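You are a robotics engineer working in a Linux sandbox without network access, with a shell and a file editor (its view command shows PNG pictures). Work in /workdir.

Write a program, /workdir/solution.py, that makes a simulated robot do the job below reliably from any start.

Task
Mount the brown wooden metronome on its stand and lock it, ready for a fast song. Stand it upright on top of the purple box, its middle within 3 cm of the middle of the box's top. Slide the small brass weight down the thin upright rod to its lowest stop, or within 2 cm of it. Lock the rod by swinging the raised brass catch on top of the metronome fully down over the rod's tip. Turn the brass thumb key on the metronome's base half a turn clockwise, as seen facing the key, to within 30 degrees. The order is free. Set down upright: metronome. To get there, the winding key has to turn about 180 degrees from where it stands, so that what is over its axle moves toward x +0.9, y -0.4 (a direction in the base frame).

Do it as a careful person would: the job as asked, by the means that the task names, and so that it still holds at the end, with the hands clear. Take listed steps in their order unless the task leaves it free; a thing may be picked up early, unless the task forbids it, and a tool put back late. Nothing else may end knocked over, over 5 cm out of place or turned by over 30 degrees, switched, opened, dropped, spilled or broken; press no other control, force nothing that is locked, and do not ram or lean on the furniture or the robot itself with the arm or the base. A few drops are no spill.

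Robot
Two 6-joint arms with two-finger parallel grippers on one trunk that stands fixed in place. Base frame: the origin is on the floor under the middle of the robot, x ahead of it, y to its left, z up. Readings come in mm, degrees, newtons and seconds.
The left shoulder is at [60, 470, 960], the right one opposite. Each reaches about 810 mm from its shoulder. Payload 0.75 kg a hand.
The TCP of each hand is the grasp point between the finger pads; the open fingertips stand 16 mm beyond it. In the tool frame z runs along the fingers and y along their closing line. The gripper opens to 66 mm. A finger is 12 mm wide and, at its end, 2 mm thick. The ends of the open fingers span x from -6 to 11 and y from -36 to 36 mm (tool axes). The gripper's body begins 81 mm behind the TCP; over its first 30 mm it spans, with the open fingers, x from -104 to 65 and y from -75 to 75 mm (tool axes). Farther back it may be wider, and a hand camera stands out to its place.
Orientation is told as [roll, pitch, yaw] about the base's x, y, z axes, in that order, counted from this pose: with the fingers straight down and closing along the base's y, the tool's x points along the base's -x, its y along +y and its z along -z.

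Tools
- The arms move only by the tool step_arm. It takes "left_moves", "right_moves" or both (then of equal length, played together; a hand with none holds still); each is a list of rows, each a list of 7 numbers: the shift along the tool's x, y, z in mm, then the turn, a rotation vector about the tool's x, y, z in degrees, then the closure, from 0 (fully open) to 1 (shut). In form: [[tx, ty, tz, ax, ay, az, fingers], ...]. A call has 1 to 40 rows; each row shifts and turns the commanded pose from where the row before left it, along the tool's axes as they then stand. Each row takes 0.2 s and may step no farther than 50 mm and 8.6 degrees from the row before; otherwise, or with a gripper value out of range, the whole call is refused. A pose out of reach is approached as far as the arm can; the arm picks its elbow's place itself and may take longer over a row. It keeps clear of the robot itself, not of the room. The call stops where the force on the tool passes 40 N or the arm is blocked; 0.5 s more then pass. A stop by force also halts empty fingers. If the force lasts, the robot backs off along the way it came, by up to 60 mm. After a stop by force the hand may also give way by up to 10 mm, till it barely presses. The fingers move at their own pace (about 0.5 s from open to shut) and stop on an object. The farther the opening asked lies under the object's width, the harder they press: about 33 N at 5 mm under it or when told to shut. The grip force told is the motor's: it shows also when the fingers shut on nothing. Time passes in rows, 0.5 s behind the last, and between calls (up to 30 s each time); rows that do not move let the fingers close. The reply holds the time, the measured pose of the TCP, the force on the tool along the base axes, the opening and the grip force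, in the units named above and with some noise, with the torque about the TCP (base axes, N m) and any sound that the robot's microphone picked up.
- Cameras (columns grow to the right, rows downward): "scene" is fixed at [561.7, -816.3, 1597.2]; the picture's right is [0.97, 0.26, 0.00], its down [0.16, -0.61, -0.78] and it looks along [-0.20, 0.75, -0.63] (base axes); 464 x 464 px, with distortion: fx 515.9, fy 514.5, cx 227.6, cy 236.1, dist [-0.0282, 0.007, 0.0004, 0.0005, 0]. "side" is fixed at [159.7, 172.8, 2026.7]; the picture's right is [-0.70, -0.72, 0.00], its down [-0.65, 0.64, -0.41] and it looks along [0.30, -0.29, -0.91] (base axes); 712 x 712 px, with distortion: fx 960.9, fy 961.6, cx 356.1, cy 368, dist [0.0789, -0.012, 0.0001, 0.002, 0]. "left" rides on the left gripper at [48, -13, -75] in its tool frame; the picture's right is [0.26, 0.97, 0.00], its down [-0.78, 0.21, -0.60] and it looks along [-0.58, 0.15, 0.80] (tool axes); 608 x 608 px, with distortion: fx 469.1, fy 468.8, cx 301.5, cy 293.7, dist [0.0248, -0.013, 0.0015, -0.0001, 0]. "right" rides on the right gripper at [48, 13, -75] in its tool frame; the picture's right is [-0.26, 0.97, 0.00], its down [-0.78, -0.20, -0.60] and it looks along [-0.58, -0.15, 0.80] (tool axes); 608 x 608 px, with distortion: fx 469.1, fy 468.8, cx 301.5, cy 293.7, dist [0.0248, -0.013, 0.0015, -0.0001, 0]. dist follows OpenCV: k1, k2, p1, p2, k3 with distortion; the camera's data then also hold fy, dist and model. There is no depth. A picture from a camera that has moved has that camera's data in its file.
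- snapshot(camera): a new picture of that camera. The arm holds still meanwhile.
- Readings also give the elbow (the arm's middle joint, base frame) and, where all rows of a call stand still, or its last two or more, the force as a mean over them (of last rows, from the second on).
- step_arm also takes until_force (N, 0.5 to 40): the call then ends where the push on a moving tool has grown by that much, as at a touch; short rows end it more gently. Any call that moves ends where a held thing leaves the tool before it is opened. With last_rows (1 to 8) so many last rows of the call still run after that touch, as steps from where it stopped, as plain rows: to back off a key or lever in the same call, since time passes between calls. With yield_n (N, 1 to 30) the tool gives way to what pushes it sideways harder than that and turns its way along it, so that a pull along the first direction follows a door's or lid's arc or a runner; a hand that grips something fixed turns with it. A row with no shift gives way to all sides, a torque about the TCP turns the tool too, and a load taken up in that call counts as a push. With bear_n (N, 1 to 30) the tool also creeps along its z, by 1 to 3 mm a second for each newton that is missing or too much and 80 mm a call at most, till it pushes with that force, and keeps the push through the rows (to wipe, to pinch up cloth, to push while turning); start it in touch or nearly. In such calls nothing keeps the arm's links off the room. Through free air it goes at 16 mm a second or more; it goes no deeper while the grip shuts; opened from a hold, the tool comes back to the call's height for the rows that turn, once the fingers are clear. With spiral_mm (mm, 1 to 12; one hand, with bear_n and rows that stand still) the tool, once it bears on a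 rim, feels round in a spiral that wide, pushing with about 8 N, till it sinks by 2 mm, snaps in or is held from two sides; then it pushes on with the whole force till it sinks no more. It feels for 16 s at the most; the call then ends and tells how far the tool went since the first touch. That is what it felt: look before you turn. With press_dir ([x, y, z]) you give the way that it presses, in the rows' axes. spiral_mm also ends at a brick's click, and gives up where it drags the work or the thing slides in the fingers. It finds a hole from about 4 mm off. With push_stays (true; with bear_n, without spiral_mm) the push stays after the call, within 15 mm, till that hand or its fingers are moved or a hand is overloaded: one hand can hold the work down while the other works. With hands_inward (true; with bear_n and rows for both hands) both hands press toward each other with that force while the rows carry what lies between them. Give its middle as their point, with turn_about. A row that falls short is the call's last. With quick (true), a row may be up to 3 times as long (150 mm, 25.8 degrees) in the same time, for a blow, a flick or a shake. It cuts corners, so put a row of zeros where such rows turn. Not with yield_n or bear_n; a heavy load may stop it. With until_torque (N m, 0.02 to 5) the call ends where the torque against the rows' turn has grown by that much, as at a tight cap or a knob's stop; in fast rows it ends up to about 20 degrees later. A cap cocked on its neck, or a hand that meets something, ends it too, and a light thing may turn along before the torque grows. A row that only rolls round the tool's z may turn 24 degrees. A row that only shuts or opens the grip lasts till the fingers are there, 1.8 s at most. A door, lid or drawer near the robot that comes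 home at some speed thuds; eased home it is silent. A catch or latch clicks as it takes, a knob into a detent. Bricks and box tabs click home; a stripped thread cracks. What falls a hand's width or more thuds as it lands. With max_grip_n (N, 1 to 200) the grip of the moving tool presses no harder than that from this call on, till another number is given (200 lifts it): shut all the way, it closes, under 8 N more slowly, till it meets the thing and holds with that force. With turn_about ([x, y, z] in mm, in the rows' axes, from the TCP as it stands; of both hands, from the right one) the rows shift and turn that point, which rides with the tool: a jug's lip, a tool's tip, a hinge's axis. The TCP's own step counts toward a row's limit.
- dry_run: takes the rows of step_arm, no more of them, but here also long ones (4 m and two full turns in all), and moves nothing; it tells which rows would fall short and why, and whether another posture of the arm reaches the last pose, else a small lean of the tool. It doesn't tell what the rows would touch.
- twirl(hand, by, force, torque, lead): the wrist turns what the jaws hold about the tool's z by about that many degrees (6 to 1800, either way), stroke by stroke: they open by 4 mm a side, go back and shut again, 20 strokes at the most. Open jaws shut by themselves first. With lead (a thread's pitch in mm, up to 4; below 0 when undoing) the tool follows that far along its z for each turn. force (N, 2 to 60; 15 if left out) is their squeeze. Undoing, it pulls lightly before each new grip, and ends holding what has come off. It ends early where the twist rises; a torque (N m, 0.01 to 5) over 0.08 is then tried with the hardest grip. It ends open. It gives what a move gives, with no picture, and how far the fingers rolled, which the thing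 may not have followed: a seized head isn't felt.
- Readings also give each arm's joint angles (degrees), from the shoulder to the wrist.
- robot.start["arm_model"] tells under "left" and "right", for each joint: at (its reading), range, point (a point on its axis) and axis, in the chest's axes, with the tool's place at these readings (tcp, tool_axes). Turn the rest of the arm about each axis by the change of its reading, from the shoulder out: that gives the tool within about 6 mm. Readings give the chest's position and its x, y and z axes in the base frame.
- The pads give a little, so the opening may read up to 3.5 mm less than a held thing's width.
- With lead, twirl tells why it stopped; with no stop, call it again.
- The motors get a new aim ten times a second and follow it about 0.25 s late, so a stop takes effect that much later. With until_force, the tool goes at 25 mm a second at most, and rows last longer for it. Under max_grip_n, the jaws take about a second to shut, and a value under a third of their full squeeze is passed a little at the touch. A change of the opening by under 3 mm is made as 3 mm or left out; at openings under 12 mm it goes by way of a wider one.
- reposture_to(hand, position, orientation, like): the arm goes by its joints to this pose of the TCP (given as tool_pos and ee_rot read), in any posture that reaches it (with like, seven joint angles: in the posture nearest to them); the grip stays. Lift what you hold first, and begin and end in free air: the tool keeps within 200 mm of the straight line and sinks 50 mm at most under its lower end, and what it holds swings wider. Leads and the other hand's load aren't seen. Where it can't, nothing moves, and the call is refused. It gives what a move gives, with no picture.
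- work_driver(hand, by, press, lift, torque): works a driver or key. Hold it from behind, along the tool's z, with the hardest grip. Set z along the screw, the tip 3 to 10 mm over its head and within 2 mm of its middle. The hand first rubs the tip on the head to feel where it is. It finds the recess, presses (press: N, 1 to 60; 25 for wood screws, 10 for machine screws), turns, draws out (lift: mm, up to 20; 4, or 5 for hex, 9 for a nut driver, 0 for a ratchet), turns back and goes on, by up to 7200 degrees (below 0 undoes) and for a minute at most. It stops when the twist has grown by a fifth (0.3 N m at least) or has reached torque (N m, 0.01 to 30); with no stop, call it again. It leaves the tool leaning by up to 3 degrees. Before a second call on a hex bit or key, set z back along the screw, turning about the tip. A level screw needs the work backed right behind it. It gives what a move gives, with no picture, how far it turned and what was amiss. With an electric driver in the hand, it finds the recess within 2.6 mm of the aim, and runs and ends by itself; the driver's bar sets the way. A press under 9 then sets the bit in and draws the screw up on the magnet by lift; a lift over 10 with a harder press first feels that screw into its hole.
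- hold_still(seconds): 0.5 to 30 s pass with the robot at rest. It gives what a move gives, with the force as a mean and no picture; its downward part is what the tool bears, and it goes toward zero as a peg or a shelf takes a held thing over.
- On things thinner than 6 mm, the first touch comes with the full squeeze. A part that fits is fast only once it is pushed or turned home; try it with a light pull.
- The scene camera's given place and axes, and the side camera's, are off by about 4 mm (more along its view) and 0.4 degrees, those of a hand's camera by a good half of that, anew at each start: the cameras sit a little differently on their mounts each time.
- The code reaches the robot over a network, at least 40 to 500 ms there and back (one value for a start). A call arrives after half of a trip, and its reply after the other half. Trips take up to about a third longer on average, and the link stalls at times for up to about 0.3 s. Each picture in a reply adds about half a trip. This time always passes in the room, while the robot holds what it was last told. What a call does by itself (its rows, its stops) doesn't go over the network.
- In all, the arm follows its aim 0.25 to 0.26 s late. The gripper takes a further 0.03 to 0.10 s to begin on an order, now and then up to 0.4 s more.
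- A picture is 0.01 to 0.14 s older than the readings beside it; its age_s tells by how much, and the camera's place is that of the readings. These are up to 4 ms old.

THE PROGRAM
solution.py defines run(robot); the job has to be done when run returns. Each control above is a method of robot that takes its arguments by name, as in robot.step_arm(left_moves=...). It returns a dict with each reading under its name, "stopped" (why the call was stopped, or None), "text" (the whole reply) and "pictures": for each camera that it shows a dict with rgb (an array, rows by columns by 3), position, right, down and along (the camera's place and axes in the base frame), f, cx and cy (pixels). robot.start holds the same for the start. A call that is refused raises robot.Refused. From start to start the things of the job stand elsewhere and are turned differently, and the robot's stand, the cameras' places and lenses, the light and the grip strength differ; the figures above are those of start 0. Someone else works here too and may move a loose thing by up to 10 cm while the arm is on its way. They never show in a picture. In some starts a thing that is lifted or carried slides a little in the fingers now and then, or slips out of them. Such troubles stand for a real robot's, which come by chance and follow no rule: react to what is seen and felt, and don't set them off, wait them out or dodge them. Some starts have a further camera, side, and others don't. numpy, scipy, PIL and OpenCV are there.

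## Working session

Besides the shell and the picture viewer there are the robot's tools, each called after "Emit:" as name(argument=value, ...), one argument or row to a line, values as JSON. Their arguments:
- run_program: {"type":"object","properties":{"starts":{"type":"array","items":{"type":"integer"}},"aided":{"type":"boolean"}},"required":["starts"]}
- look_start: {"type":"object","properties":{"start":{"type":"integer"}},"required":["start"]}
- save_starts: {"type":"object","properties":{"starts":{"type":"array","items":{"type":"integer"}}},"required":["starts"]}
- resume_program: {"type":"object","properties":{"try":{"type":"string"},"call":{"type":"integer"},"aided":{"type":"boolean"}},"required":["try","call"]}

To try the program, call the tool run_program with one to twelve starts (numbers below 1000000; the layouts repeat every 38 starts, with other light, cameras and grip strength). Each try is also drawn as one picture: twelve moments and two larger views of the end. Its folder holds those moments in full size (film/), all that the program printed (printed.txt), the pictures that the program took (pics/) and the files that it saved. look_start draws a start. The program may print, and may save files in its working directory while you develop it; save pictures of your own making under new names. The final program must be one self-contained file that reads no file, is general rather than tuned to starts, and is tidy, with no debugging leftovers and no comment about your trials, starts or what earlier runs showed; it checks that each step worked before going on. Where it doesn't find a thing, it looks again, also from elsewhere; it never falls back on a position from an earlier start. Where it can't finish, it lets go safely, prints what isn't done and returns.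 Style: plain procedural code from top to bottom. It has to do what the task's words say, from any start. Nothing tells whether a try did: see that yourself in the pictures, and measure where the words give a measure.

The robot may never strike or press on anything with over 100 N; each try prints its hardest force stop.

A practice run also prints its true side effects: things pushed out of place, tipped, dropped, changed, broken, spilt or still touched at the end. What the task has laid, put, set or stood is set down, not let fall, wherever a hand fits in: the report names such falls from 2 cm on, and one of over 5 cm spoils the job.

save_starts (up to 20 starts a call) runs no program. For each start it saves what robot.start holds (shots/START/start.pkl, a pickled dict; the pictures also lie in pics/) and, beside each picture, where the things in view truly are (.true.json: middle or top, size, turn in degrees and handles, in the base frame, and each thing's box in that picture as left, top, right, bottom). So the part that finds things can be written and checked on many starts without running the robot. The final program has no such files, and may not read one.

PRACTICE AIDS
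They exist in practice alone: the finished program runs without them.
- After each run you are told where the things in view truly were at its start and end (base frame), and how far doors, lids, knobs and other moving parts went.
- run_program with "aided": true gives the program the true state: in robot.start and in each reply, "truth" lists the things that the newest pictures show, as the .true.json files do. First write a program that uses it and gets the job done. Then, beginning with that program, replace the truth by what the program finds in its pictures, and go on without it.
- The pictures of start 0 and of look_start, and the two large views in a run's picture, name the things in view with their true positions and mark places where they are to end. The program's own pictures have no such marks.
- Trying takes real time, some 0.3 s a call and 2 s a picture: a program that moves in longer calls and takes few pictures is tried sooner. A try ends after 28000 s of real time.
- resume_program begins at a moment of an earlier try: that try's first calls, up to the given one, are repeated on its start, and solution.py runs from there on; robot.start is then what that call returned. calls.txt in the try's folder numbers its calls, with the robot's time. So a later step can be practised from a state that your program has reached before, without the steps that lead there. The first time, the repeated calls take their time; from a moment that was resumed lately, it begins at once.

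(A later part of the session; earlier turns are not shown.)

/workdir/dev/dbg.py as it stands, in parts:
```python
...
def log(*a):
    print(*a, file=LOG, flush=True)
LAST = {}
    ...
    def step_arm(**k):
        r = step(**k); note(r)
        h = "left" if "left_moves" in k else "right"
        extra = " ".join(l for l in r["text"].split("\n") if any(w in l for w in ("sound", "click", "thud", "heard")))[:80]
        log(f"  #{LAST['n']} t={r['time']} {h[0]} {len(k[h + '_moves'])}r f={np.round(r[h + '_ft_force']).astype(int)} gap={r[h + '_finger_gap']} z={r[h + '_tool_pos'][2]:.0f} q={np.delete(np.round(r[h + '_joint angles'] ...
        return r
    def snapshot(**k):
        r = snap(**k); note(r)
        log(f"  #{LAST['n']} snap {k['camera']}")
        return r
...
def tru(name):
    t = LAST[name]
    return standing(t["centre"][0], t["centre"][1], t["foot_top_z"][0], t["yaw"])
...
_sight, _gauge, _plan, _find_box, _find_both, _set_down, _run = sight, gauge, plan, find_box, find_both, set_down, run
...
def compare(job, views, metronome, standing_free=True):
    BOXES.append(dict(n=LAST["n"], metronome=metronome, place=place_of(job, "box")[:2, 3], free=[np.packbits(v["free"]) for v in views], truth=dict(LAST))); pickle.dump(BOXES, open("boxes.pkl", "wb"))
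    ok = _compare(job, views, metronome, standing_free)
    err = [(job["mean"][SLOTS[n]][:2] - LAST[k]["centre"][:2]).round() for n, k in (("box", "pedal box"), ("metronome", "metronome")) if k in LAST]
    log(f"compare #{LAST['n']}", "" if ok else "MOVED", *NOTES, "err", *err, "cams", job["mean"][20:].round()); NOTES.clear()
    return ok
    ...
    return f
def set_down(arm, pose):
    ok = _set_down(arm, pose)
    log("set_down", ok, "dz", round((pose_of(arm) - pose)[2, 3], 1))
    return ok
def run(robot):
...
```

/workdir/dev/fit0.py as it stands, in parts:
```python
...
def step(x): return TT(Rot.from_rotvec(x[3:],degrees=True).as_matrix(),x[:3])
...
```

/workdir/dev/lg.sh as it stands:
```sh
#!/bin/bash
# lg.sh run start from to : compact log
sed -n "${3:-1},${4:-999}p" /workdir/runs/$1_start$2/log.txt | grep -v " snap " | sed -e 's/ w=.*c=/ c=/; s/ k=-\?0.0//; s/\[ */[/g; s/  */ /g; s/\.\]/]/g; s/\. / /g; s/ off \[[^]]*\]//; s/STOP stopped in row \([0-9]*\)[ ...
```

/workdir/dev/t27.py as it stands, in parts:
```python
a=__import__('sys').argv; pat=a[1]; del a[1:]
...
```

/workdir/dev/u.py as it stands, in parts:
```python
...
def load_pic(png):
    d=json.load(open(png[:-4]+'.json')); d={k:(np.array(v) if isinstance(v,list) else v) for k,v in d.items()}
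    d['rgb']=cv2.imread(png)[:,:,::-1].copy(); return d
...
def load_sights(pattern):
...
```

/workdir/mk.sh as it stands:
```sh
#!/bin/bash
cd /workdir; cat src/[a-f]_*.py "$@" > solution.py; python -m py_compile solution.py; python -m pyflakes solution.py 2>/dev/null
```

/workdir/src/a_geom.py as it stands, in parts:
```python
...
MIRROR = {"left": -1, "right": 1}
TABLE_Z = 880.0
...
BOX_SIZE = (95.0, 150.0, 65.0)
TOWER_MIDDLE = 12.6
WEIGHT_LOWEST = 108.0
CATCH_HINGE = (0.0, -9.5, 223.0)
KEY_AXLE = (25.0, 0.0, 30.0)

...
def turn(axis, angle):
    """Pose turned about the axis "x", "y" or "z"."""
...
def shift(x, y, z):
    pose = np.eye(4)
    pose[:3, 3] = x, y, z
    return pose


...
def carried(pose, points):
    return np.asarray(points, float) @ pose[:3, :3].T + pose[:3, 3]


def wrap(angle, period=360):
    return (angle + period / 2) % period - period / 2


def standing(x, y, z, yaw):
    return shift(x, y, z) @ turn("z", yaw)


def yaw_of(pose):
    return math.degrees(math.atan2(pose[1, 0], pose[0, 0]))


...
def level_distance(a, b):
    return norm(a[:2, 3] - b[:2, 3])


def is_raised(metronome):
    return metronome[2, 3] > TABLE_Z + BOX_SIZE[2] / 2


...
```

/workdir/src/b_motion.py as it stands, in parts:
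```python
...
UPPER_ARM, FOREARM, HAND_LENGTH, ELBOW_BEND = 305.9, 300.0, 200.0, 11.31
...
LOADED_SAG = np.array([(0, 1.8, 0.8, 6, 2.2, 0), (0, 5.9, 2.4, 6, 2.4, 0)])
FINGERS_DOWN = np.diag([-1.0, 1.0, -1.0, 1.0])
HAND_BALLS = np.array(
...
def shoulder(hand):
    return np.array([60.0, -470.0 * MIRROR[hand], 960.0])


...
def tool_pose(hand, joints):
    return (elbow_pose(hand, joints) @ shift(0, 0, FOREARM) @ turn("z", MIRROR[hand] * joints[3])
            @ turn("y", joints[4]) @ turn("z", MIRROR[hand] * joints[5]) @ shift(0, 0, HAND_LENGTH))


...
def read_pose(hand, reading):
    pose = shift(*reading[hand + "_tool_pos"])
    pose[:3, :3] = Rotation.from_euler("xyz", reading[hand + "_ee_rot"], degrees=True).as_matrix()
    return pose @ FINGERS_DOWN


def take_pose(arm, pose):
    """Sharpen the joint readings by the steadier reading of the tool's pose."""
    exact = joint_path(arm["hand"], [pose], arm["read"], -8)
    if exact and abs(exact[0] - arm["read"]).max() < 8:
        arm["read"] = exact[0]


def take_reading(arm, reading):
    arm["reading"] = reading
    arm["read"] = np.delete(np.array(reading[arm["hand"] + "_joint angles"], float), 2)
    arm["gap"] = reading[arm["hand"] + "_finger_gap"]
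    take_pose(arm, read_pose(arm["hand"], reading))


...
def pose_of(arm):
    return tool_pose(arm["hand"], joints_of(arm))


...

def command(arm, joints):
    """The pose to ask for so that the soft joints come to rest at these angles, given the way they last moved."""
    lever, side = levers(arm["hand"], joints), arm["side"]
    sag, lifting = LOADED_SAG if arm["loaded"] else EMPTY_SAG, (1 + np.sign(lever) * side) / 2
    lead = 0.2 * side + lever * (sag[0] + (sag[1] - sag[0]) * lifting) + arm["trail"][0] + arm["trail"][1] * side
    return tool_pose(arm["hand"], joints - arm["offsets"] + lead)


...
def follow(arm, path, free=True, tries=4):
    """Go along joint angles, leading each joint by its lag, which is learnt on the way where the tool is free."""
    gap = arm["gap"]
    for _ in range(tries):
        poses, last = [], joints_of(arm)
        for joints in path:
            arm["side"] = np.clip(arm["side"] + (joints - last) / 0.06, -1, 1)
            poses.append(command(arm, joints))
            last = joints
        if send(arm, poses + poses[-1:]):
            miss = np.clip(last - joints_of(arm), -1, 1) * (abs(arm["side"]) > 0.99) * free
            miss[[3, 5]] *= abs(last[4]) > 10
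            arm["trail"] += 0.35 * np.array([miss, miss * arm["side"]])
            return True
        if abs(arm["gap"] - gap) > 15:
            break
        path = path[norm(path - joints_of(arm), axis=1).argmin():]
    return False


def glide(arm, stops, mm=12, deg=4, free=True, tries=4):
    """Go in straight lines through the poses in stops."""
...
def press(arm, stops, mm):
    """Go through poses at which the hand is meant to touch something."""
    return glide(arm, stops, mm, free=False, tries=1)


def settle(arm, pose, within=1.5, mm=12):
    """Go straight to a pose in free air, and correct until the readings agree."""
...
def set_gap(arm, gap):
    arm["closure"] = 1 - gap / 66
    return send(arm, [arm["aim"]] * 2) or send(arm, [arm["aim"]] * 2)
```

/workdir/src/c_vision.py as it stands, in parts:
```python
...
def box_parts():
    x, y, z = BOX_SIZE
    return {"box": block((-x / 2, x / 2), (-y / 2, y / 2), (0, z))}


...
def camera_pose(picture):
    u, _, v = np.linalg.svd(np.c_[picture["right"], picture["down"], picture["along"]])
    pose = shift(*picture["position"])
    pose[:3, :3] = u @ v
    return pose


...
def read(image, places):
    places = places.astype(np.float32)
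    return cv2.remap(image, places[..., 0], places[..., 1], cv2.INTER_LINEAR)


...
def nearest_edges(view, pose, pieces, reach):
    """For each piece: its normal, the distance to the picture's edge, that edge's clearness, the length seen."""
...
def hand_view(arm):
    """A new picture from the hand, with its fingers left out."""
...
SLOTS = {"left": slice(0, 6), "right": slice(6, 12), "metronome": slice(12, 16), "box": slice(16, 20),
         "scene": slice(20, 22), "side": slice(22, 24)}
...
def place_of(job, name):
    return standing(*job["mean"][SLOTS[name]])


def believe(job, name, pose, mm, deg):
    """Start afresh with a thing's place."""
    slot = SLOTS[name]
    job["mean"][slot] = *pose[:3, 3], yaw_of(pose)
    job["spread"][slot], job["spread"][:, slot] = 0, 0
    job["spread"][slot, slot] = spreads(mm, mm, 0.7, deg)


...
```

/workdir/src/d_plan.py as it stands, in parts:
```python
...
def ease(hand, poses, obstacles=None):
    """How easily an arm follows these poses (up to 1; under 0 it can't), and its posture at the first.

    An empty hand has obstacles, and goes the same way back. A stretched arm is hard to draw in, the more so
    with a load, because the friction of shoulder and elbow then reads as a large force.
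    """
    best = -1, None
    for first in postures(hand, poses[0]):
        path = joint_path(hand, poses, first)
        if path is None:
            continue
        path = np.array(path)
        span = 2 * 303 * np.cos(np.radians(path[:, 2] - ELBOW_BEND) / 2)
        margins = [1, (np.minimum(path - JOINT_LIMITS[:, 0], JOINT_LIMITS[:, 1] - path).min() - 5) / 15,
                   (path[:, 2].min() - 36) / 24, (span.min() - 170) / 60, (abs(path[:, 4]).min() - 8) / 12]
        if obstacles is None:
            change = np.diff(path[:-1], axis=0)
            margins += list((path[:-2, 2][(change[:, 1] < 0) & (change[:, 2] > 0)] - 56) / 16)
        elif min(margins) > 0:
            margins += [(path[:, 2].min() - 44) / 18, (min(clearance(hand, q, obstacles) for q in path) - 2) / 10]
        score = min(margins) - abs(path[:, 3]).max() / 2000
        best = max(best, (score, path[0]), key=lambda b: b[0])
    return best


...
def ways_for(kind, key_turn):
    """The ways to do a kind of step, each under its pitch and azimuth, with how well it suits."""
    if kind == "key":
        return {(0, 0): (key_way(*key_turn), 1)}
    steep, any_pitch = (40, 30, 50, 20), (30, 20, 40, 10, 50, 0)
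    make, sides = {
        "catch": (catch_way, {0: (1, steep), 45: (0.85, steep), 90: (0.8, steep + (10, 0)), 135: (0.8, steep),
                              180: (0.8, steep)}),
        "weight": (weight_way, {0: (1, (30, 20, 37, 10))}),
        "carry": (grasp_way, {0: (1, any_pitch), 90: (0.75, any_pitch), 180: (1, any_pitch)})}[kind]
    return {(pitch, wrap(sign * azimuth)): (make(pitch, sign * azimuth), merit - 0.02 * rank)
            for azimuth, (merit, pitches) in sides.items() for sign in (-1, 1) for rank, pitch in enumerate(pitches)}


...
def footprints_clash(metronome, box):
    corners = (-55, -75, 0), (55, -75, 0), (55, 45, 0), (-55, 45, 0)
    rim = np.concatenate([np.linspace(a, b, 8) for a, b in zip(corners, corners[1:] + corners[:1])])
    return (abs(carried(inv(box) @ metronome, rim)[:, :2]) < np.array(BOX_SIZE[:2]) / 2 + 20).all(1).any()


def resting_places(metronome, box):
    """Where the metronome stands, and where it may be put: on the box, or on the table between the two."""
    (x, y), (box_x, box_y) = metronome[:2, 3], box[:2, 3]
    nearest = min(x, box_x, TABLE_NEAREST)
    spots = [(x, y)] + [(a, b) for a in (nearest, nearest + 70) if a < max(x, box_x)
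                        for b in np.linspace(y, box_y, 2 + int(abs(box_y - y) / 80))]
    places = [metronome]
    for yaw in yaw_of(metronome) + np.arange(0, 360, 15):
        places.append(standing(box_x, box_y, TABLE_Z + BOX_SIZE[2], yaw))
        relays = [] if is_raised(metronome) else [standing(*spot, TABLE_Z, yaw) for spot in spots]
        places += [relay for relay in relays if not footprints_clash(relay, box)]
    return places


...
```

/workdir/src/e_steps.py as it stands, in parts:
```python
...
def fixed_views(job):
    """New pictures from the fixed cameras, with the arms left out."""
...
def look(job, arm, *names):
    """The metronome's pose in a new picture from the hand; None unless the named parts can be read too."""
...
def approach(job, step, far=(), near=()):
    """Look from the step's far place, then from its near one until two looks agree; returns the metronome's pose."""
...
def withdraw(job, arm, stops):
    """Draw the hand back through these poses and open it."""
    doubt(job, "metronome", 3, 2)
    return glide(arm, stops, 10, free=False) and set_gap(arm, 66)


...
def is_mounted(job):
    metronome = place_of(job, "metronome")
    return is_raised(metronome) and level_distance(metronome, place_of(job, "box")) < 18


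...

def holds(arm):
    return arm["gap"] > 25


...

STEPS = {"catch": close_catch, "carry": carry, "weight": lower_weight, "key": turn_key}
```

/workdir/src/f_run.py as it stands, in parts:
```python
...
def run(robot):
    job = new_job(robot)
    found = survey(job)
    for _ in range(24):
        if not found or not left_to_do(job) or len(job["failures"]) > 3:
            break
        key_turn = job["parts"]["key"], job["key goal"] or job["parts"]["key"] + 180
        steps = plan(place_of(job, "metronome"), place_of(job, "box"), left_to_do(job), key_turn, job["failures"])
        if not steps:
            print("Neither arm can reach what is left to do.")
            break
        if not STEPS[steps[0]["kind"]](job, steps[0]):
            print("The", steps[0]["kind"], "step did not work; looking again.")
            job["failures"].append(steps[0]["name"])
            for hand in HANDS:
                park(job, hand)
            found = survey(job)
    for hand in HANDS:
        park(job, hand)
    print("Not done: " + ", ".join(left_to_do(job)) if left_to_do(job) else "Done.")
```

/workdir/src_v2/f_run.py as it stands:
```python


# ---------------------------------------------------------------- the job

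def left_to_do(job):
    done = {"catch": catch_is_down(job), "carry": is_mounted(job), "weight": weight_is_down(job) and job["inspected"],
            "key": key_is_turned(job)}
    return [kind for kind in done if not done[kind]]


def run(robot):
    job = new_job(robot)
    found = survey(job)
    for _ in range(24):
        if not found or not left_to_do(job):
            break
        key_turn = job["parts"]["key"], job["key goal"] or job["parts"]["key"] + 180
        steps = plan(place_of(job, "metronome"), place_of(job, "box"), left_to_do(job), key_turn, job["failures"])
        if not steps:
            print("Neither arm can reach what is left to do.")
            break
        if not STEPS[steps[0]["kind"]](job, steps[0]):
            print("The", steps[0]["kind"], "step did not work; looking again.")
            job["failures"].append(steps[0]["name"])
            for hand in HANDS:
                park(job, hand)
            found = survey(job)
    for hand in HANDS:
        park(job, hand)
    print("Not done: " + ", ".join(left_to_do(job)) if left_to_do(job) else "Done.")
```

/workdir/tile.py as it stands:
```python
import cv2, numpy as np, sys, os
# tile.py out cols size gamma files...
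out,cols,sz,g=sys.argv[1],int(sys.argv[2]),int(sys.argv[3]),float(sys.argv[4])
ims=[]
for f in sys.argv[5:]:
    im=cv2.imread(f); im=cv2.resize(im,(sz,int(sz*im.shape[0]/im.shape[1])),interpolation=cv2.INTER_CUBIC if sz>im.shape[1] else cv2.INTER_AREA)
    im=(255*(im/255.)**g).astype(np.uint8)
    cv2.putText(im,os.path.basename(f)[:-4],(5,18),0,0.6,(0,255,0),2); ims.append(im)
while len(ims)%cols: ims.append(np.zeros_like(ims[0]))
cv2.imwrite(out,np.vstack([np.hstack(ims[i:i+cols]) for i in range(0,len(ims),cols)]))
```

```bash
cd /workdir && cat dev/e7.py; cat dev/t13.py; cat dev/u.py; W=170 dev/lg.sh 013 109 18 36; grep PLAN runs/01[23]*/log.txt | grep "@-\?90->" | cut -c1-150 | head -20
```

```text
def run(robot):
    r = robot.start; hand = "right" if r["right_finger_gap"] < 60 else "left"
    out = open("exp.txt", "w"); R = read_pose(hand, r)[:3, :3]
    def go(dzs, tag):
        r = robot.step_arm(quick=True, **{hand + "_moves": [list(map(float, R.T @ (0, 0, dz))) + [0, 0, 0, 1] for dz in dzs]})
        m = [t for t in r["truth"] if t["name"] == "metronome"]
        print(tag, r["time"], "z", r[hand + "_tool_pos"][2], "gap", r[hand + "_finger_gap"], "grip", r[hand + "_grip_force"], m and (m[0]["centre"][2], m[0]["tilt"]), (r["stopped"] or "")[:60], file=out, flush=True)
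        return r[hand + "_finger_gap"] > 40
    go([0] * 3, "still")
    for i in range(7):
        if not go([2] * 5, "slow"): return
    for a in (10, 20, 30, 45, 60):
        if not go([a, 0, 0], f"up{a}") or not go([-a / 4] * 4, "down"): return
exec(open('u.py').read())
def d(st):
    g=st.get('goal'); 
    return f"{st['kind'][:3]}:{st['hand'][0]}{st['name'][2]}@{st['name'][3]:.0f}"+('' if g is None else '>'+('B' if g[2,3]>900 else f"{g[0,3]:.0f},{g[1,3]:.0f},")+f"{yaw_of(g):.0f}")+f"({st['score']:.1f})"
if __name__=='__main__' and len(sys.argv)>1:
  for s in range(int(sys.argv[1]),38,2):
    T=truth(s); met=true_pose(T['metronome']); box=true_pose(T['pedal box']); t=time.time()
    P0=plan(met,box,['catch','carry','weight','key'],(0,180),[])
    P=plan(met,box,['carry','weight','key'],(0,180),[])
    print(f"{s:2d} {yaw_of(met):4.0f}",d(P0[0]) if P0 else None,'|',' '.join(map(d,P)) if P else None,round(time.time()-t,1),flush=True)
import sys, pickle, json, glob, time, os
for f in sorted(glob.glob('/workdir/src/[a-f]_*.py')): exec(compile(open(f).read(),f,'exec'))
def load_pic(png):
    d=json.load(open(png[:-4]+'.json')); d={k:(np.array(v) if isinstance(v,list) else v) for k,v in d.items()}
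    d['rgb']=cv2.imread(png)[:,:,::-1].copy(); return d
def truth(s):
    T={}
    for f in sorted(glob.glob(f'/workdir/shots/{s}/pics/*.true.json')):
        for t in json.load(open(f))['things']: T[t['name']]=t
    return T
def true_pose(t): return standing(t['centre'][0],t['centre'][1],t['foot_top_z'][0],t['yaw'])
def overlay(view,pose,model,im=None,col=(0,255,0),g=.6):
    if im is None: im=np.ascontiguousarray((255*(np.clip(view['rgb'],0,255)[:,:,::-1]/255.)**g).astype(np.uint8))
    for a,b in (pixels(view,pose,edge_pieces(view,pose,model,6))*16).round().astype(int): cv2.line(im,tuple(map(int,a)),tuple(map(int,b)),col,1,cv2.LINE_AA,4)
    return im
def sheet(ims,cols,out='/workdir/pics/t.png',sz=None):
    if sz: ims=[cv2.resize(i,(sz,sz),interpolation=cv2.INTER_AREA) for i in ims]
    ims=list(ims)
    while len(ims)%cols: ims.append(np.zeros_like(ims[0]))
    cv2.imwrite(out,np.vstack([np.hstack(ims[i:i+cols]) for i in range(0,len(ims),cols)]))
def load_sights(pattern):
    out=[]
    for d in sorted(glob.glob('/workdir/runs/'+pattern)):
        if not os.path.exists(d+'/sights.pkl'): continue
        snaps=[int(l.split()[0][1:]) for l in open(d+'/log.txt') if ' snap ' in l]
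        files=sorted(f for f in glob.glob(d+'/pics/*.png') if not os.path.basename(f).startswith('000'))
        for r in pickle.load(open(d+'/sights.pkl','rb')):
            r['file']=files[snaps.index(r['n'])]; r['run']=os.path.basename(d); T=r['truth']
            r['true']=dict(weight=108+T['metronome weight']['now'],catch=T['metronome catch']['now'],key=T['winding key']['now'],rod=T['metronome pendulum']['now']) if 'metronome weight' in T and 'metronome catch' in T and 'winding key' in T else None
            out.append(r)
    return out
def view_of(r):
    v=prepared(load_pic(r['file']),r['eye']); ignore(v,r['eye']@inv(r['mount']),on_both_fingers(FINGER_HULL,r['gap']),3); return v
 #13 r 2r f=[0 -1 -1] gap=65.9 z=1110 q=[64 -14 109 -19 40 23] | M [353 -22 993] y96 t0 B [502 -12] c=-0.0 p=0.0 
sight #14 0.87/910 change [0.2 0.3 -0.1 -0.1 -0 -0.3] at [352 -17 880 96]
 #15 r 6r f=[6 12 5] gap=65.9 z=1071 q=[69 -24 125 -27 36 34] | M [353 -22 993] y96 t0 B [502 -12] c=-0.0 p=0.0 
PLAN carry:l20@90->box[499 -9]156(0.7) carry:r0@-180->box[499 -9]-174(0.8) weight:l20@0(0.9) key:l0@0(1.0) | M [353 -22 993] y96 t0 B [502 -12] c=-0.0 p=0.0
 #16 r 15r f=[-10 2 -14] gap=65.9 z=1153 q=[0 -19 91 -3 110 1] | M [353 -22 993] y96 t0 B [502 -12] c=-0.0 p=0.0 
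 #18 l 27r f=[2 1 6] gap=66.1 z=1029 q=[29 -6 129 91 51 -118] | M [353 -22 993] y96 t0 B [502 -12] c=-0.0 p=0.0 
sight #19 0.84/1765 change [-0.1 -22 17.4 0.4 2.2 3.6] at [352 -17 880 96]
 #20 l 9r f=[-9 10 -1] gap=66.1 z=1071 q=[40 -1 116 93 39 -108] | M [353 -22 993] y96 t0 B [502 -12] c=-0.0 p=0.0 
sight #21 0.83/1446 change [-1.5 -1.4 -2.7 -0 -0.1 0 ] at [352 -17 880 96]
compare #23 scB0.61! siB0.94 scM0.12! siM0.88 err [-3 4] [-1 4] cams [0 0 -3 -2]
 #24 l 5r f=[-9 12 -2] gap=66.1 z=1084 q=[44 4 108 89 36 -101] | M [353 -22 993] y96 t0 B [502 -12] c=-0.0 p=0.0 
 #25 l 6r f=[-9 12 0] gap=66.1 z=1081 q=[47 9 101 88 33 -98] | M [353 -22 993] y96 t0 B [502 -12] c=-0.0 p=0.0 
 #26 l 2r f=[-5 8 0] gap=54.7 z=1081 q=[47 9 101 88 32 -98] | M [353 -22 993] y96 t0 B [502 -12] c=-0.0 p=0.0 
 #27 l 13r f=[2 -2 -13] gap=54.7 z=1174 q=[47 6 88 66 37 -70] | M [352 -23 1086] y97 t1 B [502 -12] c=-0.0 p=0.0 
runs/012_start42/log.txt:PLAN carry:l30@-90->box[569.  82.]-30(0.7) weight:r10@0(0.7) key:r0@0(1.0) | M [ 396 -116  993] y-30 t0 B [571  78] w=45.0 c=
runs/012_start46/log.txt:PLAN carry:l30@-180->tab[414.   5.]-11(1.0) carry:l30@-90->box[563.  65.]-26(0.7) weight:r10@0(0.9) key:r0@0(1.0) | M [416   
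runs/012_start46/log.txt:PLAN carry:l30@-90->box[564.  67.]-28(0.7) weight:r10@0(0.9) key:r0@0(1.0) | M [417   0 993] y-8 t0 B [565  62] w=44.9 c=-0.0
runs/012_start50/log.txt:PLAN carry:r30@90->tab[554. -38.]-123(0.7) carry:l0@0->box[628. 182.]-123(0.9) weight:l37@0(1.0) key:l0@0(1.0) | M [ 511 -174
runs/012_start52/log.txt:PLAN carry:r0@-90->tab[541. -53.]101(0.5) carry:l20@90->box[486. 186.]-154(0.4) weight:l30@0(1.0) key:l0@0(0.8) | M [ 557 -12
runs/012_start52/log.txt:PLAN carry:l20@90->box[485. 184.]-151(0.5) weight:l30@0(1.0) key:l0@0(0.8) | M [545 -55 993] y102 t0 B [485 183] w=44.9 c=-0.
runs/012_start57/log.txt:PLAN carry:l0@90->tab[402. -66.]158(0.6) carry:l0@0->box[702. 111.]-142(0.4) weight:l10@0(0.7) key:l0@0(1.0) | M [399 -66 993
runs/013_start101/log.txt:PLAN carry:l0@-90->box[609.  40.]-26(0.6) weight:r10@0(0.4) key:r0@0(1.0) | M [409 -66 993] y-42 t0 B [612  41] w=45.0 c=-0.
runs/013_start101/log.txt:PLAN carry:l0@-90->box[611.  36.]-29(0.3) weight:r10@0(0.5) key:r0@0(1.0) | M [ 434 -106  993] y-28 t0 B [612  41] w=44.9 c=
runs/013_start109/log.txt:PLAN carry:l20@90->box[499.  -9.]156(0.7) carry:r0@-180->box[499.  -9.]-174(0.8) weight:l20@0(0.9) key:l0@0(1.0) | M [353 -2
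runs/013_start111/log.txt:PLAN carry:r20@-90->tab[420. -26.]110(0.7) carry:r30@-180->tab[420. -26.]-175(1.0) carry:l0@0->box[616.  17.]-145(0.9) weigh
runs/013_start113/log.txt:PLAN carry:r20@90->box[588. -51.]-152(0.6) weight:l10@0(0.7) key:l0@0(1.0) | M [ 372 -130  993] y164 t0 B [587 -52] w=45.0 c
runs/013_start80/log.txt:PLAN carry:l0@-90->box[571.  83.]-31(0.6) weight:r10@0(0.6) key:r0@0(1.0) | M [ 396 -116  993] y-30 t0 B [571  78] w=45.0 c=-
runs/013_start80/log.txt:PLAN carry:l0@-90->box[574.  79.]-81(0.3) weight:l10@0(0.9) key:l0@0(0.8) | M [ 431 -124  993] y-51 t0 B [571  78] w=45.0 c=-
runs/013_start87/log.txt:PLAN carry:r40@90->tab[420. -63.]-127(0.7) carry:l10@0->box[549.  55.]-112(0.9) weight:l30@0(1.0) key:l0@0(1.0) | M [ 444 -12
runs/013_start88/log.txt:PLAN carry:l0@-90->box[631. 185.]-68(0.6) weight:l10@0(0.9) key:l0@0(0.7) | M [465   3 993] y-54 t0 B [630 183] w=27.0 c=0.1 
runs/013_start89/log.txt:PLAN carry:l30@-180->tab[425.   5.]86(1.0) carry:l30@90->box[553. 290.]-139(0.6) weight:l30@0(1.0) key:l0@0(0.9) | M [423   4
runs/013_start89/log.txt:PLAN carry:l30@90->box[553. 293.]-141(0.7) weight:l30@0(1.0) key:l0@0(0.9) | M [435   0 993] y92 t0 B [552 290] w=44.2 c=-0.0
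runs/013_start90/log.txt:PLAN carry:r40@-90->tab[420. -45.]101(0.7) carry:l30@90->box[483. 185.]-154(0.7) weight:l30@0(1.0) key:l0@0(0.8) | M [ 557 -1
runs/013_start90/log.txt:PLAN carry:l30@90->box[482. 185.]-153(0.7) weight:l30@0(1.0) key:l0@0(0.8) | M [423 -47 993] y102 t0 B [485 183] w=44.9 c=-0.
```

```bash
cd /workdir && cat > dev/e8.py <<'EOF'
import pickle
def run(robot):
    r = robot.start; hand = "right" if r["right_finger_gap"] < 60 else "left"
    R = read_pose(hand, r)[:3, :3]; out = []
    def go(dzs, c):
        return robot.step_arm(**{hand + "_moves": [list(map(float, R.T @ (0, 0, dz))) + [0, 0, 0, c] for dz in dzs]})
    def snap():
        r = robot.snapshot(camera=hand); out.append(dict(r, hand=hand)); pickle.dump(out, open("snaps.pkl", "wb"))
    snap()
    for dz in (14, 12, 12):
        go([0, 0], 0); go([dz / 2, dz / 2, 0], 0); go([0, 0], 1); snap()
EOF
./mk.sh dev/e8.py
```

```text
(no output)
```

Emit:
resume_program(
  try="013_start109",
  call=26,
  aided=true,
)

```text
start 109: the program ran to its end; ended at 69 s after 13 calls; force stops 0; side effects: metronome is still touched; picture: runs/015_start109/film.png
truly, at the start (base frame, mm): metronome middle [353.0, -22.0, 993.0], turned 96.0 degrees; pedal box middle [502.0, -12.0, 912.0], turned 93.0 degrees; metronome weight middle [381.0, -19.0, 1033.0], slid to 45.0 (shut 0.0, open 90.0); metronome catch middle [369.0, -20.0, 1119.0], turned to 80.0 degrees (shut 0.0, open 80.0); winding key middle [412.0, 9.0, 910.0], turned to -0.0 degrees (shut 0.0, open 360.0)
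truly, at the end (base frame, mm): metronome middle [356.0, -23.0, 993.0], turned 94.0 degrees; pedal box middle [502.0, -12.0, 912.0], turned 93.0 degrees; metronome weight middle [384.0, -22.0, 1033.0], slid to 44.9 (shut 0.0, open 90.0); metronome catch middle [383.0, -21.0, 1107.0], turned to 25.8 degrees (shut 0.0, open 80.0); winding key middle [416.0, 7.0, 910.0], turned to 0.2 degrees (shut 0.0, open 360.0); metronome pendulum middle [383.0, -21.0, 1019.0], turned to -0.4 degrees (shut -28.0, open 28.0)
truly, parts that move: metronome weight slides from 0 (shut) to 90 (open) mm: 45 at the start, 44.9 to 45 on the way, 44.9 at the end; metronome catch turns from 0 (shut) to 80 (open) degrees: 80 at the start, -0 to 80 on the way, 25.8 at the end; winding key turns from 0 (shut) to 360 (open) degrees: -0 at the start, -0 to 0.2 on the way, 0.2 at the end; metronome pendulum turns from -28 (shut) to 28 (open) degrees: 0 at the start, -0.4 to 0 on the way, -0.4 at the end
```

```bash
cd /workdir && ls runs/015_start109/pics | tail; python tile.py pics/t.png 4 380 0.6 $(ls runs/015_start109/pics/*left.png | tail -4)
```

```text
037_left.json
037_left.png
041_left.json
041_left.png
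046_left.json
046_left.png
051_left.json
051_left.png
```

View /workdir/pics/t.png

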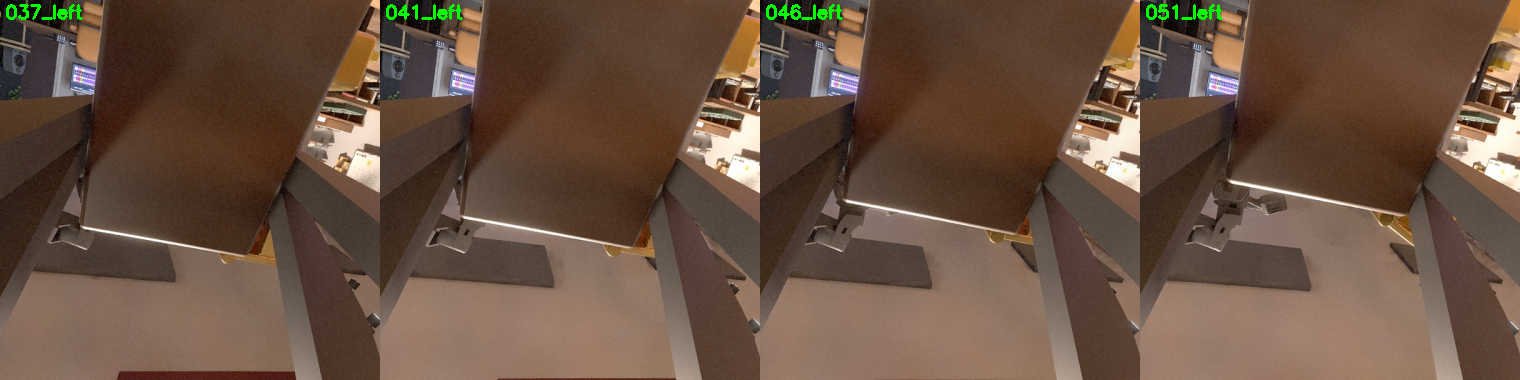

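```bash
cd /workdir && cp -r src src_v3 && python - <<'EOF'
import re
def sub(f, a, b, n=1):
    s = open(f).read(); assert s.count(a) >= 1, (f, a); open(f, 'w').write(s.replace(a, b) if n == 0 else s.replace(a, b, n))
sub('src/a_geom.py', 'TOWER_MIDDLE = 12.6\n', 'TOWER_MIDDLE = 12.6\nTOWER_TAPER = 0.432\nFOOTPRINT = ((-55, -75, 0), (55, -75, 0), (55, 45, 0), (-55, 45, 0))\n')

# motion
sub('src/b_motion.py', '''    gap = arm["gap"]
    for _ in range(tries):''', '''    for _ in range(tries):''')
sub('src/b_motion.py', '''        if abs(arm["gap"] - gap) > 15:
            break
''', '''        if "left the tool" in arm["reading"]["stopped"]:
            break
''')
sub('src/b_motion.py', '''def command(arm, joints):''', '''def shoulder_load(hand, joints):
    """The moment on the shoulder with the metronome in the hand, as the lever that the arm's own weight would need."""
    wrist, tool = norm(carried(tool_pose(hand, joints), [(0, 0, -HAND_LENGTH)])[0, :2] - shoulder(hand)[:2]), 0
    return wrist


def command(arm, joints):''')
s = open('src/b_motion.py').read()
s = re.sub(r'def shoulder_load.*?\n\n\ndef command', '''def shoulder_load(hand, joints):
    """The moment on the shoulder with the metronome in the hand, as a lever of the arm's own weight."""
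    heading = turn("z", MIRROR[hand] * joints[0])[:3, 0]
    wrist, tool = (carried(tool_pose(hand, joints), [(0, 0, -HAND_LENGTH), (0, 0, 0)]) - shoulder(hand)) @ heading
    return wrist + 0.56 * tool


def command''', s, flags=re.S)
s = s.replace('FINGERS_DOWN = ', 'SHOULDER_LIFTS = 880.0\nFINGERS_DOWN = ', 1)
open('src/b_motion.py', 'w').write(s)

# plan
s = open('src/d_plan.py').read()
s = re.sub(r'def carry_way.*?\n\n\n# ---', '''def room_between(metronome, box):
    """The room between the footprints of the two things; under 0 where they overlap."""
    outlines = carried(metronome, FOOTPRINT), carried(box, box_parts()["box"])
    own, other = (outline @ np.c_[metronome[:3, :2], box[:3, :2]] for outline in outlines)
    return np.maximum(own.min(0) - other.max(0), other.min(0) - own.max(0)).max()


def carry_way(start, goal, box):
    """The poses of the carried metronome: low over the table, and just clear of the box where that is near."""
    length, swing = level_distance(start, goal), wrap(yaw_of(goal) - yaw_of(start))
    shares = np.linspace(0, 1, 2 + int(max(length / 28, abs(swing) / 15)))
    poses = [standing(*(start[:3, 3] + s * (goal[:3, 3] - start[:3, 3])), yaw_of(start) + s * swing) for s in shares]
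    for pose in poses:
        pose[2, 3] = TABLE_Z + 20 + (BOX_SIZE[2] + 5) * np.clip((85 - room_between(pose, box)) / 40, 0, 1)
    return poses


# ---''', s, flags=re.S)
s = re.sub(r'def footprints_clash.*?\n\n\ndef resting', 'def resting', s, flags=re.S)
s = s.replace('if not footprints_clash(relay, box)]', 'if room_between(relay, box) > 20]')
s = s.replace('''    An empty hand has obstacles, and goes the same way back. A stretched arm is hard to draw in, the more so
    with a load, because the friction of shoulder and elbow then reads as a large force.
''', '''    An empty hand has obstacles, and goes the same way back; the friction of a stretched arm then reads as a large
    force. A hand without obstacles is loaded, and the shoulder must be strong enough wherever it has to lift.
''')
s = s.replace('''            change = np.diff(path[:-1], axis=0)
            margins += list((path[:-2, 2][(change[:, 1] < 0) & (change[:, 2] > 0)] - 56) / 16)
''', '''            lifting = [path[0]] + [a for a, b in zip(path[1:], path[2:-1]) if b[1] < a[1]]
            margins += [(SHOULDER_LIFTS - shoulder_load(hand, joints)) / 40 for joints in lifting]
''')
s = s.replace('90: (0.75, any_pitch), 180', '90: (0.75, steep + (10,)), 180')
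open('src/d_plan.py', 'w').write(s)
EOF
cat dev/t27.py; cd dev; (python t13.py 0 > a0.txt &  python t13.py 1 > a1.txt; wait); sort -n a0.txt a1.txt
```

```text
a=__import__('sys').argv; pat=a[1]; del a[1:]
exec(open('t21.py').read())
out=[]; last=None
for m in load_moves(pat):
    if not m['load'] or m['who'][-1]!='follow' or 'set_down' in m['who'] or m['gap']<40: continue
    b,q=m['before'],m['read']
    if m['ok'] and not (m['side'][1]<0 or b[1]-q[1]>1): continue
    if not m['ok'] and last==(m['run'],round(b[1]/6),round(b[0]/10)): continue
    if not m['ok']: last=(m['run'],round(b[1]/6),round(b[0]/10))
    w=q if not m['ok'] or q[1]>b[1] else b
    out.append((round(-levers(m['hand'],w)[1],2),'ok' if m['ok'] else 'STOP',m['run'][9:],m['n'],m['who'][-3][:4],w[[1,2,4]].round().astype(int),'dj2',round(q[1]-b[1],1),'lag',m['lag'][1].round(1) if m['lag'] is not None else None))
for o in sorted(out,key=lambda o:-o[0]):
    if o[0]>.585: print(*o)
 0  -22 cat:r30@0(0.9) | car:r0@0>B-22(0.9) wei:r20@0(0.9) key:r0@0(1.0) 5.8
 1  128 cat:r40@-180(0.8) | car:r40@-180>420,-50,-172(0.9) car:l20@0>B-157(0.9) wei:l30@0(1.0) key:l0@0(1.0) 7.0
 2  -99 cat:r30@45(0.8) | car:l0@0>B-114(0.3) wei:l10@0(0.7) key:l0@0(1.0) 3.9
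 3  120 cat:r40@-180(0.8) | car:r30@-180>B180(0.5) wei:l30@0(1.0) key:l0@0(1.0) 2.9
 4  -30 cat:r40@0(1.0) | car:l20@-90>B-60(0.4) wei:r10@0(0.5) key:r0@0(1.0) 8.2
 5 -108 cat:r40@0(1.0) | car:r10@0>B-63(0.7) wei:r20@0(0.8) key:r0@0(1.0) 5.7
 6   81 cat:r40@-135(0.8) | car:r30@-180>420,-64,-174(1.0) car:l20@0>B-159(0.9) wei:l30@0(1.0) key:l0@0(1.0) 7.1
 7  134 cat:r40@135(0.8) | car:r50@-180>362,-78,179(0.9) car:l20@0>B-151(0.9) wei:l30@0(1.0) key:l0@0(1.0) 8.9
 8   65 cat:r30@-90(0.8) | car:l30@-180>416,62,5(1.0) car:l30@-90>B-25(0.7) wei:r10@0(0.8) key:r0@0(1.0) 3.0
 9 -138 cat:r40@45(0.8) | car:r40@90>362,-34,-138(0.7) car:l30@0>B-153(1.0) wei:l30@0(1.0) key:l0@0(1.0) 12.5
10  144 cat:l30@45(0.8) | car:l20@90>B-171(0.6) wei:l20@0(0.9) key:l0@0(0.6) 4.3
11 -145 cat:r40@45(0.8) | car:r40@90>420,-68,-130(0.7) car:l20@0>B-115(0.9) wei:l30@0(1.0) key:l0@0(1.0) 4.1
12 -108 cat:r30@0(1.0) | car:r30@0>420,-31,-93(1.0) car:l10@0>B-93(0.9) wei:l30@0(1.0) key:l0@0(1.0) 15.0
13   25 cat:r30@-45(0.8) | car:r0@0>420,76,-80(0.8) car:l30@0>B-80(1.0) wei:l30@0(1.0) key:l0@0(0.9) 7.6
14   42 cat:r20@-135(0.7) | car:r40@-90>420,-49,87(0.7) car:l30@90>B-153(0.7) wei:l30@0(1.0) key:l0@0(0.9) 6.0
15  -94 cat:r30@0(0.9) | car:r0@0>B-49(0.9) wei:r20@0(0.9) key:r0@0(1.0) 3.1
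16   -6 cat:r30@-45(0.6) | car:r0@0>490,50,-81(0.9) car:l20@0>B-81(0.9) wei:l30@0(1.0) key:l0@0(1.0) 10.1
17   14 cat:r40@0(1.0) | car:r20@0>B-16(0.9) wei:r30@0(1.0) key:r0@0(1.0) 5.3
18  145 cat:r40@-180(0.8) | car:r40@-180>415,-52,175(0.9) car:l10@0>B-155(0.9) wei:l20@0(0.9) key:l0@0(1.0) 6.7
19   57 cat:r30@-45(0.8) | car:l30@-180>402,-8,-18(1.0) car:r40@0>402,-8,-78(0.9) car:l0@0>B-108(0.6) wei:l10@0(0.6) key:l0@0(1.0) 11.6
20  156 cat:l30@45(0.8) | car:l10@90>B-159(0.6) wei:l20@0(0.9) key:l0@0(0.9) 6.7
21 -123 cat:r40@45(0.8) | car:r40@90>381,-56,-123(0.7) car:l30@0>B-123(1.0) wei:l37@0(1.0) key:l0@0(1.0) 8.4
22   92 cat:r40@-135(0.8) | car:r30@-180>410,59,167(1.0) car:l20@0>B-133(0.9) wei:l30@0(1.0) key:l0@0(1.0) 13.2
23   81 cat:l40@135(0.8) | car:r30@-180>406,21,171(1.0) car:l20@0>B-159(0.9) wei:l30@0(1.0) key:l0@0(1.0) 9.1
24  109 cat:r40@-135(0.8) | car:l30@90>B-146(0.7) wei:l30@0(1.0) key:l0@0(0.8) 5.5
25  -42 cat:r40@0(1.0) | car:r40@0>409,-12,-87(0.9) car:l0@0>B-102(0.9) wei:l10@0(0.9) key:l0@0(1.0) 5.7
26   -9 cat:r30@0(0.9) | car:r0@0>B-9(0.9) wei:r10@0(0.9) key:r0@0(1.0) 1.6
27  -39 cat:l0@-90(0.4) | car:l40@-90>B-54(0.3) wei:l20@0(0.8) key:r0@0(0.7) 2.3
28 -137 cat:l40@0(1.0) | car:l10@0>B-107(0.4) wei:l10@0(0.9) key:l0@0(1.0) 6.0
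29 -178 cat:r40@135(0.8) | car:r30@-180>420,12,-178(1.0) car:l30@0>B-148(1.0) wei:l30@0(1.0) key:l0@0(0.9) 9.5
30  -67 cat:r40@0(1.0) | car:l10@-90>B-82(0.6) wei:l30@0(1.0) key:l0@0(0.8) 7.4
31   25 cat:r20@-45(0.8) | car:l0@-180>490,114,85(0.9) car:l30@90>B-125(0.6) wei:l30@0(1.0) key:l0@0(0.4) 12.9
32  120 cat:r40@-180(0.8) | car:r40@-180>420,-105,-165(0.9) car:l0@0>B-150(0.8) wei:l20@0(0.9) key:l0@0(1.0) 6.6
33   96 cat:r40@-135(0.8) | car:r30@-180>B156(0.9) car:r0@-180>B-174(0.8) wei:l20@0(0.9) key:l0@0(1.0) 1.0
34 -116 cat:r40@45(0.8) | car:r20@0>B-56(0.7) wei:r20@0(0.9) key:r0@0(1.0) 3.1
35   81 cat:r30@-135(0.8) | car:r0@-180>420,11,156(0.9) car:l0@0>B-144(0.8) wei:l10@0(0.9) key:l0@0(1.0) 2.9
36   37 cat:r30@-45(0.8) | car:l40@-180>420,7,7(0.9) car:r30@0>420,7,-83(1.0) car:l10@0>B-98(0.9) wei:l20@0(0.9) key:l0@0(1.0) 10.4
37  164 cat:r40@135(0.8) | car:r20@90>B-121(0.6) wei:l10@0(0.8) key:l0@0(1.0) 3.6
```

```bash
cd /workdir && python - <<'EOF'
import re
s = open('src/e_steps.py').read()
a = s.index('def holds(arm):'); b = s.index('STEPS = {')
s = s[:a] + '''# ---------------------------------------------------------------- carrying
# A grip holds the tool's pose in the metronome's frame as it was taken, and how far that has slid down since.

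def holds(arm):
    return arm["gap"] > 25


def held_at(grip):
    return shift(0, 0, grip["slide"]) @ grip["taken"]


def hanging(arm, grip):
    return pose_of(arm) @ inv(held_at(grip))


def slide_mark(arm, taken):
    """A measure that grows as the tower slides down: by the opening on its tapered sides, else by its top's edge."""
    if abs(taken[0, 1]) > 0.7:
        return -arm["gap"] / TOWER_TAPER
    view, x = hand_view(arm), math.copysign(14.6, taken[0, 3] - 100 * taken[0, 2])
    rim = np.linspace((x, -8, 220.3), (x, 33, 220.3), 8)
    for slide in range(50, -20, -1):
        pose = pose_of(arm) @ inv(taken) @ shift(0, 0, -slide)
        if np.median(nearest_edges(view, pose, np.stack([rim[:-1], rim[1:]], 1), 5)[2]) > 0.4:
            return slide
    return None


def still_held(arm, grip):
    """Tells whether the metronome is in the fingers, and notes how far it has slid."""
    mark = slide_mark(arm, grip["taken"]) if holds(arm) else None
    if mark is not None and grip["mark"] is not None:
        grip["slide"] = max(0, mark - grip["mark"])
    return holds(arm)


def rise(arm, grip, pose):
    """Lift the held metronome until it hangs about as high as this pose."""
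    for extra in (0, 6, 12):
        if (pose - hanging(arm, grip))[2, 3] < 6:
            return True
        lifted = glide(arm, [shift(0, 0, extra) @ pose @ held_at(grip)], 8, free=False, tries=2)
        if not still_held(arm, grip) or not lifted or grip["slide"] > grip["allowed"]:
            return False
    return (pose - hanging(arm, grip))[2, 3] < 10


def set_down(arm, grip, place):
    """Lower the held metronome past the height at which it should stand; tells whether something bears it."""
    pose, depth = place @ held_at(grip), 8
    for _ in range(7):
        before = pose_of(arm)
        unhindered = press(arm, [shift(0, 0, -depth) @ pose], 5)
        height = (pose_of(arm) - pose)[2, 3]
        if not holds(arm) or height < -12:
            return False
        if unhindered and depth > 8 and (before - pose_of(arm))[2, 3] < 2.5:
            break
        depth += 8 * unhindered
    if height > 45:
        return False
    arm["loaded"] = False
    press(arm, [shift(0, 0, -2) @ pose_of(arm)], 6)
    return True


def bring(job, arm, grip, goal):
    """Carry the metronome to above a place, checking the grip often where it passes over the box's edge."""
    box = place_of(job, "box")
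    way, leg = carry_way(hanging(arm, grip), goal, box), []
    if not rise(arm, grip, way[0]):
        return False
    for pose in way[1:]:
        leg.append(pose @ held_at(grip))
        if pose is way[-1] or -30 < room_between(pose, box) < 45:
            moved, leg = glide(arm, leg, 16, 5, tries=2), []
            if not still_held(arm, grip) or not moved or grip["slide"] > grip["allowed"]:
                return False
            if pose is not way[-1] and not rise(arm, grip, pose):
                return False
    return compare(job, fixed_views(job), hanging(arm, grip), False)


def footing(metronome, box):
    """Where the hanging metronome would stand if it were lowered; None over the edge of the box."""
    if room_between(metronome, box) > 12:
        return standing(*metronome[:2, 3], TABLE_Z, yaw_of(metronome))
    if level_distance(metronome, box) < 22:
        return standing(*metronome[:2, 3], TABLE_Z + BOX_SIZE[2], yaw_of(metronome))
    return None


def convey(job, arm, start, goal):
    """Take the gripped metronome to its goal, or after trouble to the first safe place; returns where it stands."""
    grip = {"taken": inv(start) @ pose_of(arm), "slide": 0, "allowed": 10}
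    grip["mark"] = slide_mark(arm, grip["taken"])
    for attempt, place in enumerate((goal, goal, start, goal, start)):
        box = place_of(job, "box")
        if is_raised(place):
            place = standing(*box[:2, 3], place[2, 3], yaw_of(place))
        elif attempt and room_between(place, box) < 12:
            continue
        if not bring(job, arm, grip, place):
            place = footing(hanging(arm, grip), place_of(job, "box"))
            if level_distance(hanging(arm, grip), start) < 12:
                place = start
        if holds(arm) and place is not None and set_down(arm, grip, place):
            return place
        if not holds(arm):
            return None
        grip["allowed"] = math.inf
    set_down(arm, grip, standing(*hanging(arm, grip)[:2, 3], TABLE_Z, yaw_of(hanging(arm, grip))))
    return None


def carry(job, step):
    arm, way = job["arms"][step["hand"]], step["way"]
    met = approach(job, step)
    if met is None:
        return False
    if not compare(job, fixed_views(job), met):
        return glide(arm, [met @ way[0]], 15)
    job["inspected"], place = False, met
    if settle(arm, met @ way[2]) and press(arm, [met @ way[3]], 8) and set_gap(arm, 0) and 40 < arm["gap"] < 60:
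        arm["loaded"], trail = True, arm["trail"].copy()
        place = convey(job, arm, met, step["goal"])
        arm["loaded"], arm["trail"] = False, trail
    if place is None:
        print("The metronome was not set down as planned.")
        back = pose_of(arm) @ inv(way[3])
        set_gap(arm, 66)
        withdraw(job, arm, [back @ pose for pose in way[2::-1]])
        return False
    believe(job, "metronome", place, 5, 3)
    if not set_gap(arm, 66) or not withdraw(job, arm, [place @ pose for pose in way[2::-1]]):
        return False
    met = look(job, arm)
    if met is None:
        return False
    compare(job, fixed_views(job), met)
    return is_mounted(job) if is_raised(step["goal"]) else level_distance(met, step["goal"]) < 40


''' + s[b:]
open('src/e_steps.py', 'w').write(s)
s = open('src/f_run.py').read()
s = s.replace('len(job["failures"]) > 3', 'len(job["failures"]) > 7')
open('src/f_run.py', 'w').write(s)
s = open('dev/dbg.py').read()
s = s.replace('''def set_down(arm, pose):
    ok = _set_down(arm, pose)
    log("set_down", ok, "dz", round((pose_of(arm) - pose)[2, 3], 1))
    return ok''', '''def set_down(arm, grip, place):
    ok = _set_down(arm, grip, place)
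    log("set_down", ok, "dz", round((hanging(arm, grip) - place)[2, 3], 1))
    return ok
_still_held = still_held
def still_held(arm, grip):
    ok = _still_held(arm, grip)
    m = LAST.get("metronome")
    log("held", ok, "slide", round(grip["slide"], 1), "mark", grip["mark"] and round(grip["mark"]), "zerr", m and round(hanging(arm, grip)[2, 3] - m["foot_top_z"][0], 1), "room", round(room_between(hanging(arm, grip), tru("pedal box"))) if m else "")
    return ok''')
open('dev/dbg.py', 'w').write(s)
EOF
./mk.sh dev/dbg.py
cat > dev/t28.py <<'EOF'
exec(open('u.py').read())
S=pickle.load(open('/workdir/runs/015_start109/snaps.pkl','rb'))
rec=load_sights('013_start109'); r=[x for x in rec if x['n']==21][0]
class R:
    def snapshot(self,camera): return self.r
rob=R(); rob.r=S[0]
pic=S[0]['pictures']['left']
arm={"robot":rob,"hand":"left","offsets":r['mean'][SLOTS['left']],"told mount":inv(read_pose('left',S[0]))@camera_pose(pic),"camera":{"mount":r['mount'],"share":1}}
take_reading(arm,S[0]); taken=inv(r['pose'])@pose_of(arm); print(taken.round(2))
for s in S:
    rob.r=s; take_reading(arm,s); print(s['left_tool_pos'][2],slide_mark(arm,taken))
EOF
cd dev; python t28.py
```

```text
Traceback (most recent call last):
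  File "/workdir/dev/t28.py", line 8, in <module>
    arm={"robot":rob,"hand":"left","offsets":r['mean'][SLOTS['left']],"told mount":inv(read_pose('left',S[0]))@camera_pose(pic),"camera":{"mount":r['mount'],"share":1}}
                                                                                       ~~~~~~~~~^^^^^^^^^^^^^
  File "/workdir/src/b_motion.py", line 114, in read_pose
    pose = shift(*reading[hand + "_tool_pos"])
                  ~~~~~~~^^^^^^^^^^^^^^^^^^^^
KeyError: 'left_tool_pos'
```

```bash
cd /workdir/dev && cat > t28.py <<'EOF'
exec(open('u.py').read())
S=pickle.load(open('/workdir/runs/015_start109/snaps.pkl','rb'))
rec=load_sights('013_start109'); r=[x for x in rec if x['n']==21][0]
class R:
    def snapshot(self,camera): return self.r
rob=R()
told=inv(tool_pose('left',r['read']))@camera_pose(load_pic(r['file']))
arm={"robot":rob,"hand":"left","offsets":r['mean'][SLOTS['left']],"told mount":told,"camera":{"mount":r['mount'],"share":1},"gap":54.7,"read":np.array([47,9,101,88,32,-98.])}
take_pose(arm,camera_pose(S[0]['pictures']['left'])@inv(told)); taken=inv(r['pose'])@pose_of(arm); print(taken.round(2))
for s in S:
    rob.r=s; m=slide_mark(arm,taken); print(pose_of(arm)[:3,3].round(),m)
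    view=hand_view(arm); x=14.6*np.sign(taken[0,3]-100*taken[0,2]); rim = np.linspace((x, -8, 220.3), (x, 33, 220.3), 8)
    print([round(float(np.median(nearest_edges(view, pose_of(arm) @ inv(taken) @ shift(0, 0, -sl), np.stack([rim[:-1], rim[1:]], 1), 5)[2])),2) for sl in range(50,-12,-3)])
EOF
python t28.py
```

```text
[[  0.34   0.    -0.94  13.92]
 [  0.    -1.     0.    10.29]
 [ -0.94  -0.    -0.34 189.22]
 [  0.     0.     0.     1.  ]]
[ 341.   -5. 1069.] 9
[0.2, 0.3, 0.24, 0.25, 0.29, 0.25, 0.26, 0.17, 0.26, 0.27, 0.19, 0.19, 0.2, 0.15, 0.49, 1.0, 0.52, 0.22, 0.08, 0.17, 0.99]
[ 342.   -7. 1073.] 10
[0.18, 0.21, 0.16, 0.24, 0.14, 0.28, 0.31, 0.23, 0.12, 0.18, 0.2, 0.18, 0.15, 0.3, 1.0, 0.09, 0.59, 0.07, 0.12, 0.1, 0.45]
[ 342.   -8. 1078.] 36
[0.12, 0.24, 0.25, 0.25, 0.22, 0.3, 0.3, 0.29, 0.28, 0.26, 0.18, 0.33, 1.0, 0.09, 0.07, 0.07, 0.58, 0.09, 0.11, 0.09, 0.49]
[ 345.   -8. 1084.] 22
[0.18, 0.22, 0.24, 0.18, 0.25, 0.22, 0.28, 0.2, 0.22, 0.38, 1.0, 0.39, 0.05, 0.15, 0.06, 0.05, 0.98, 0.2, 0.12, 0.16, 0.18]
```

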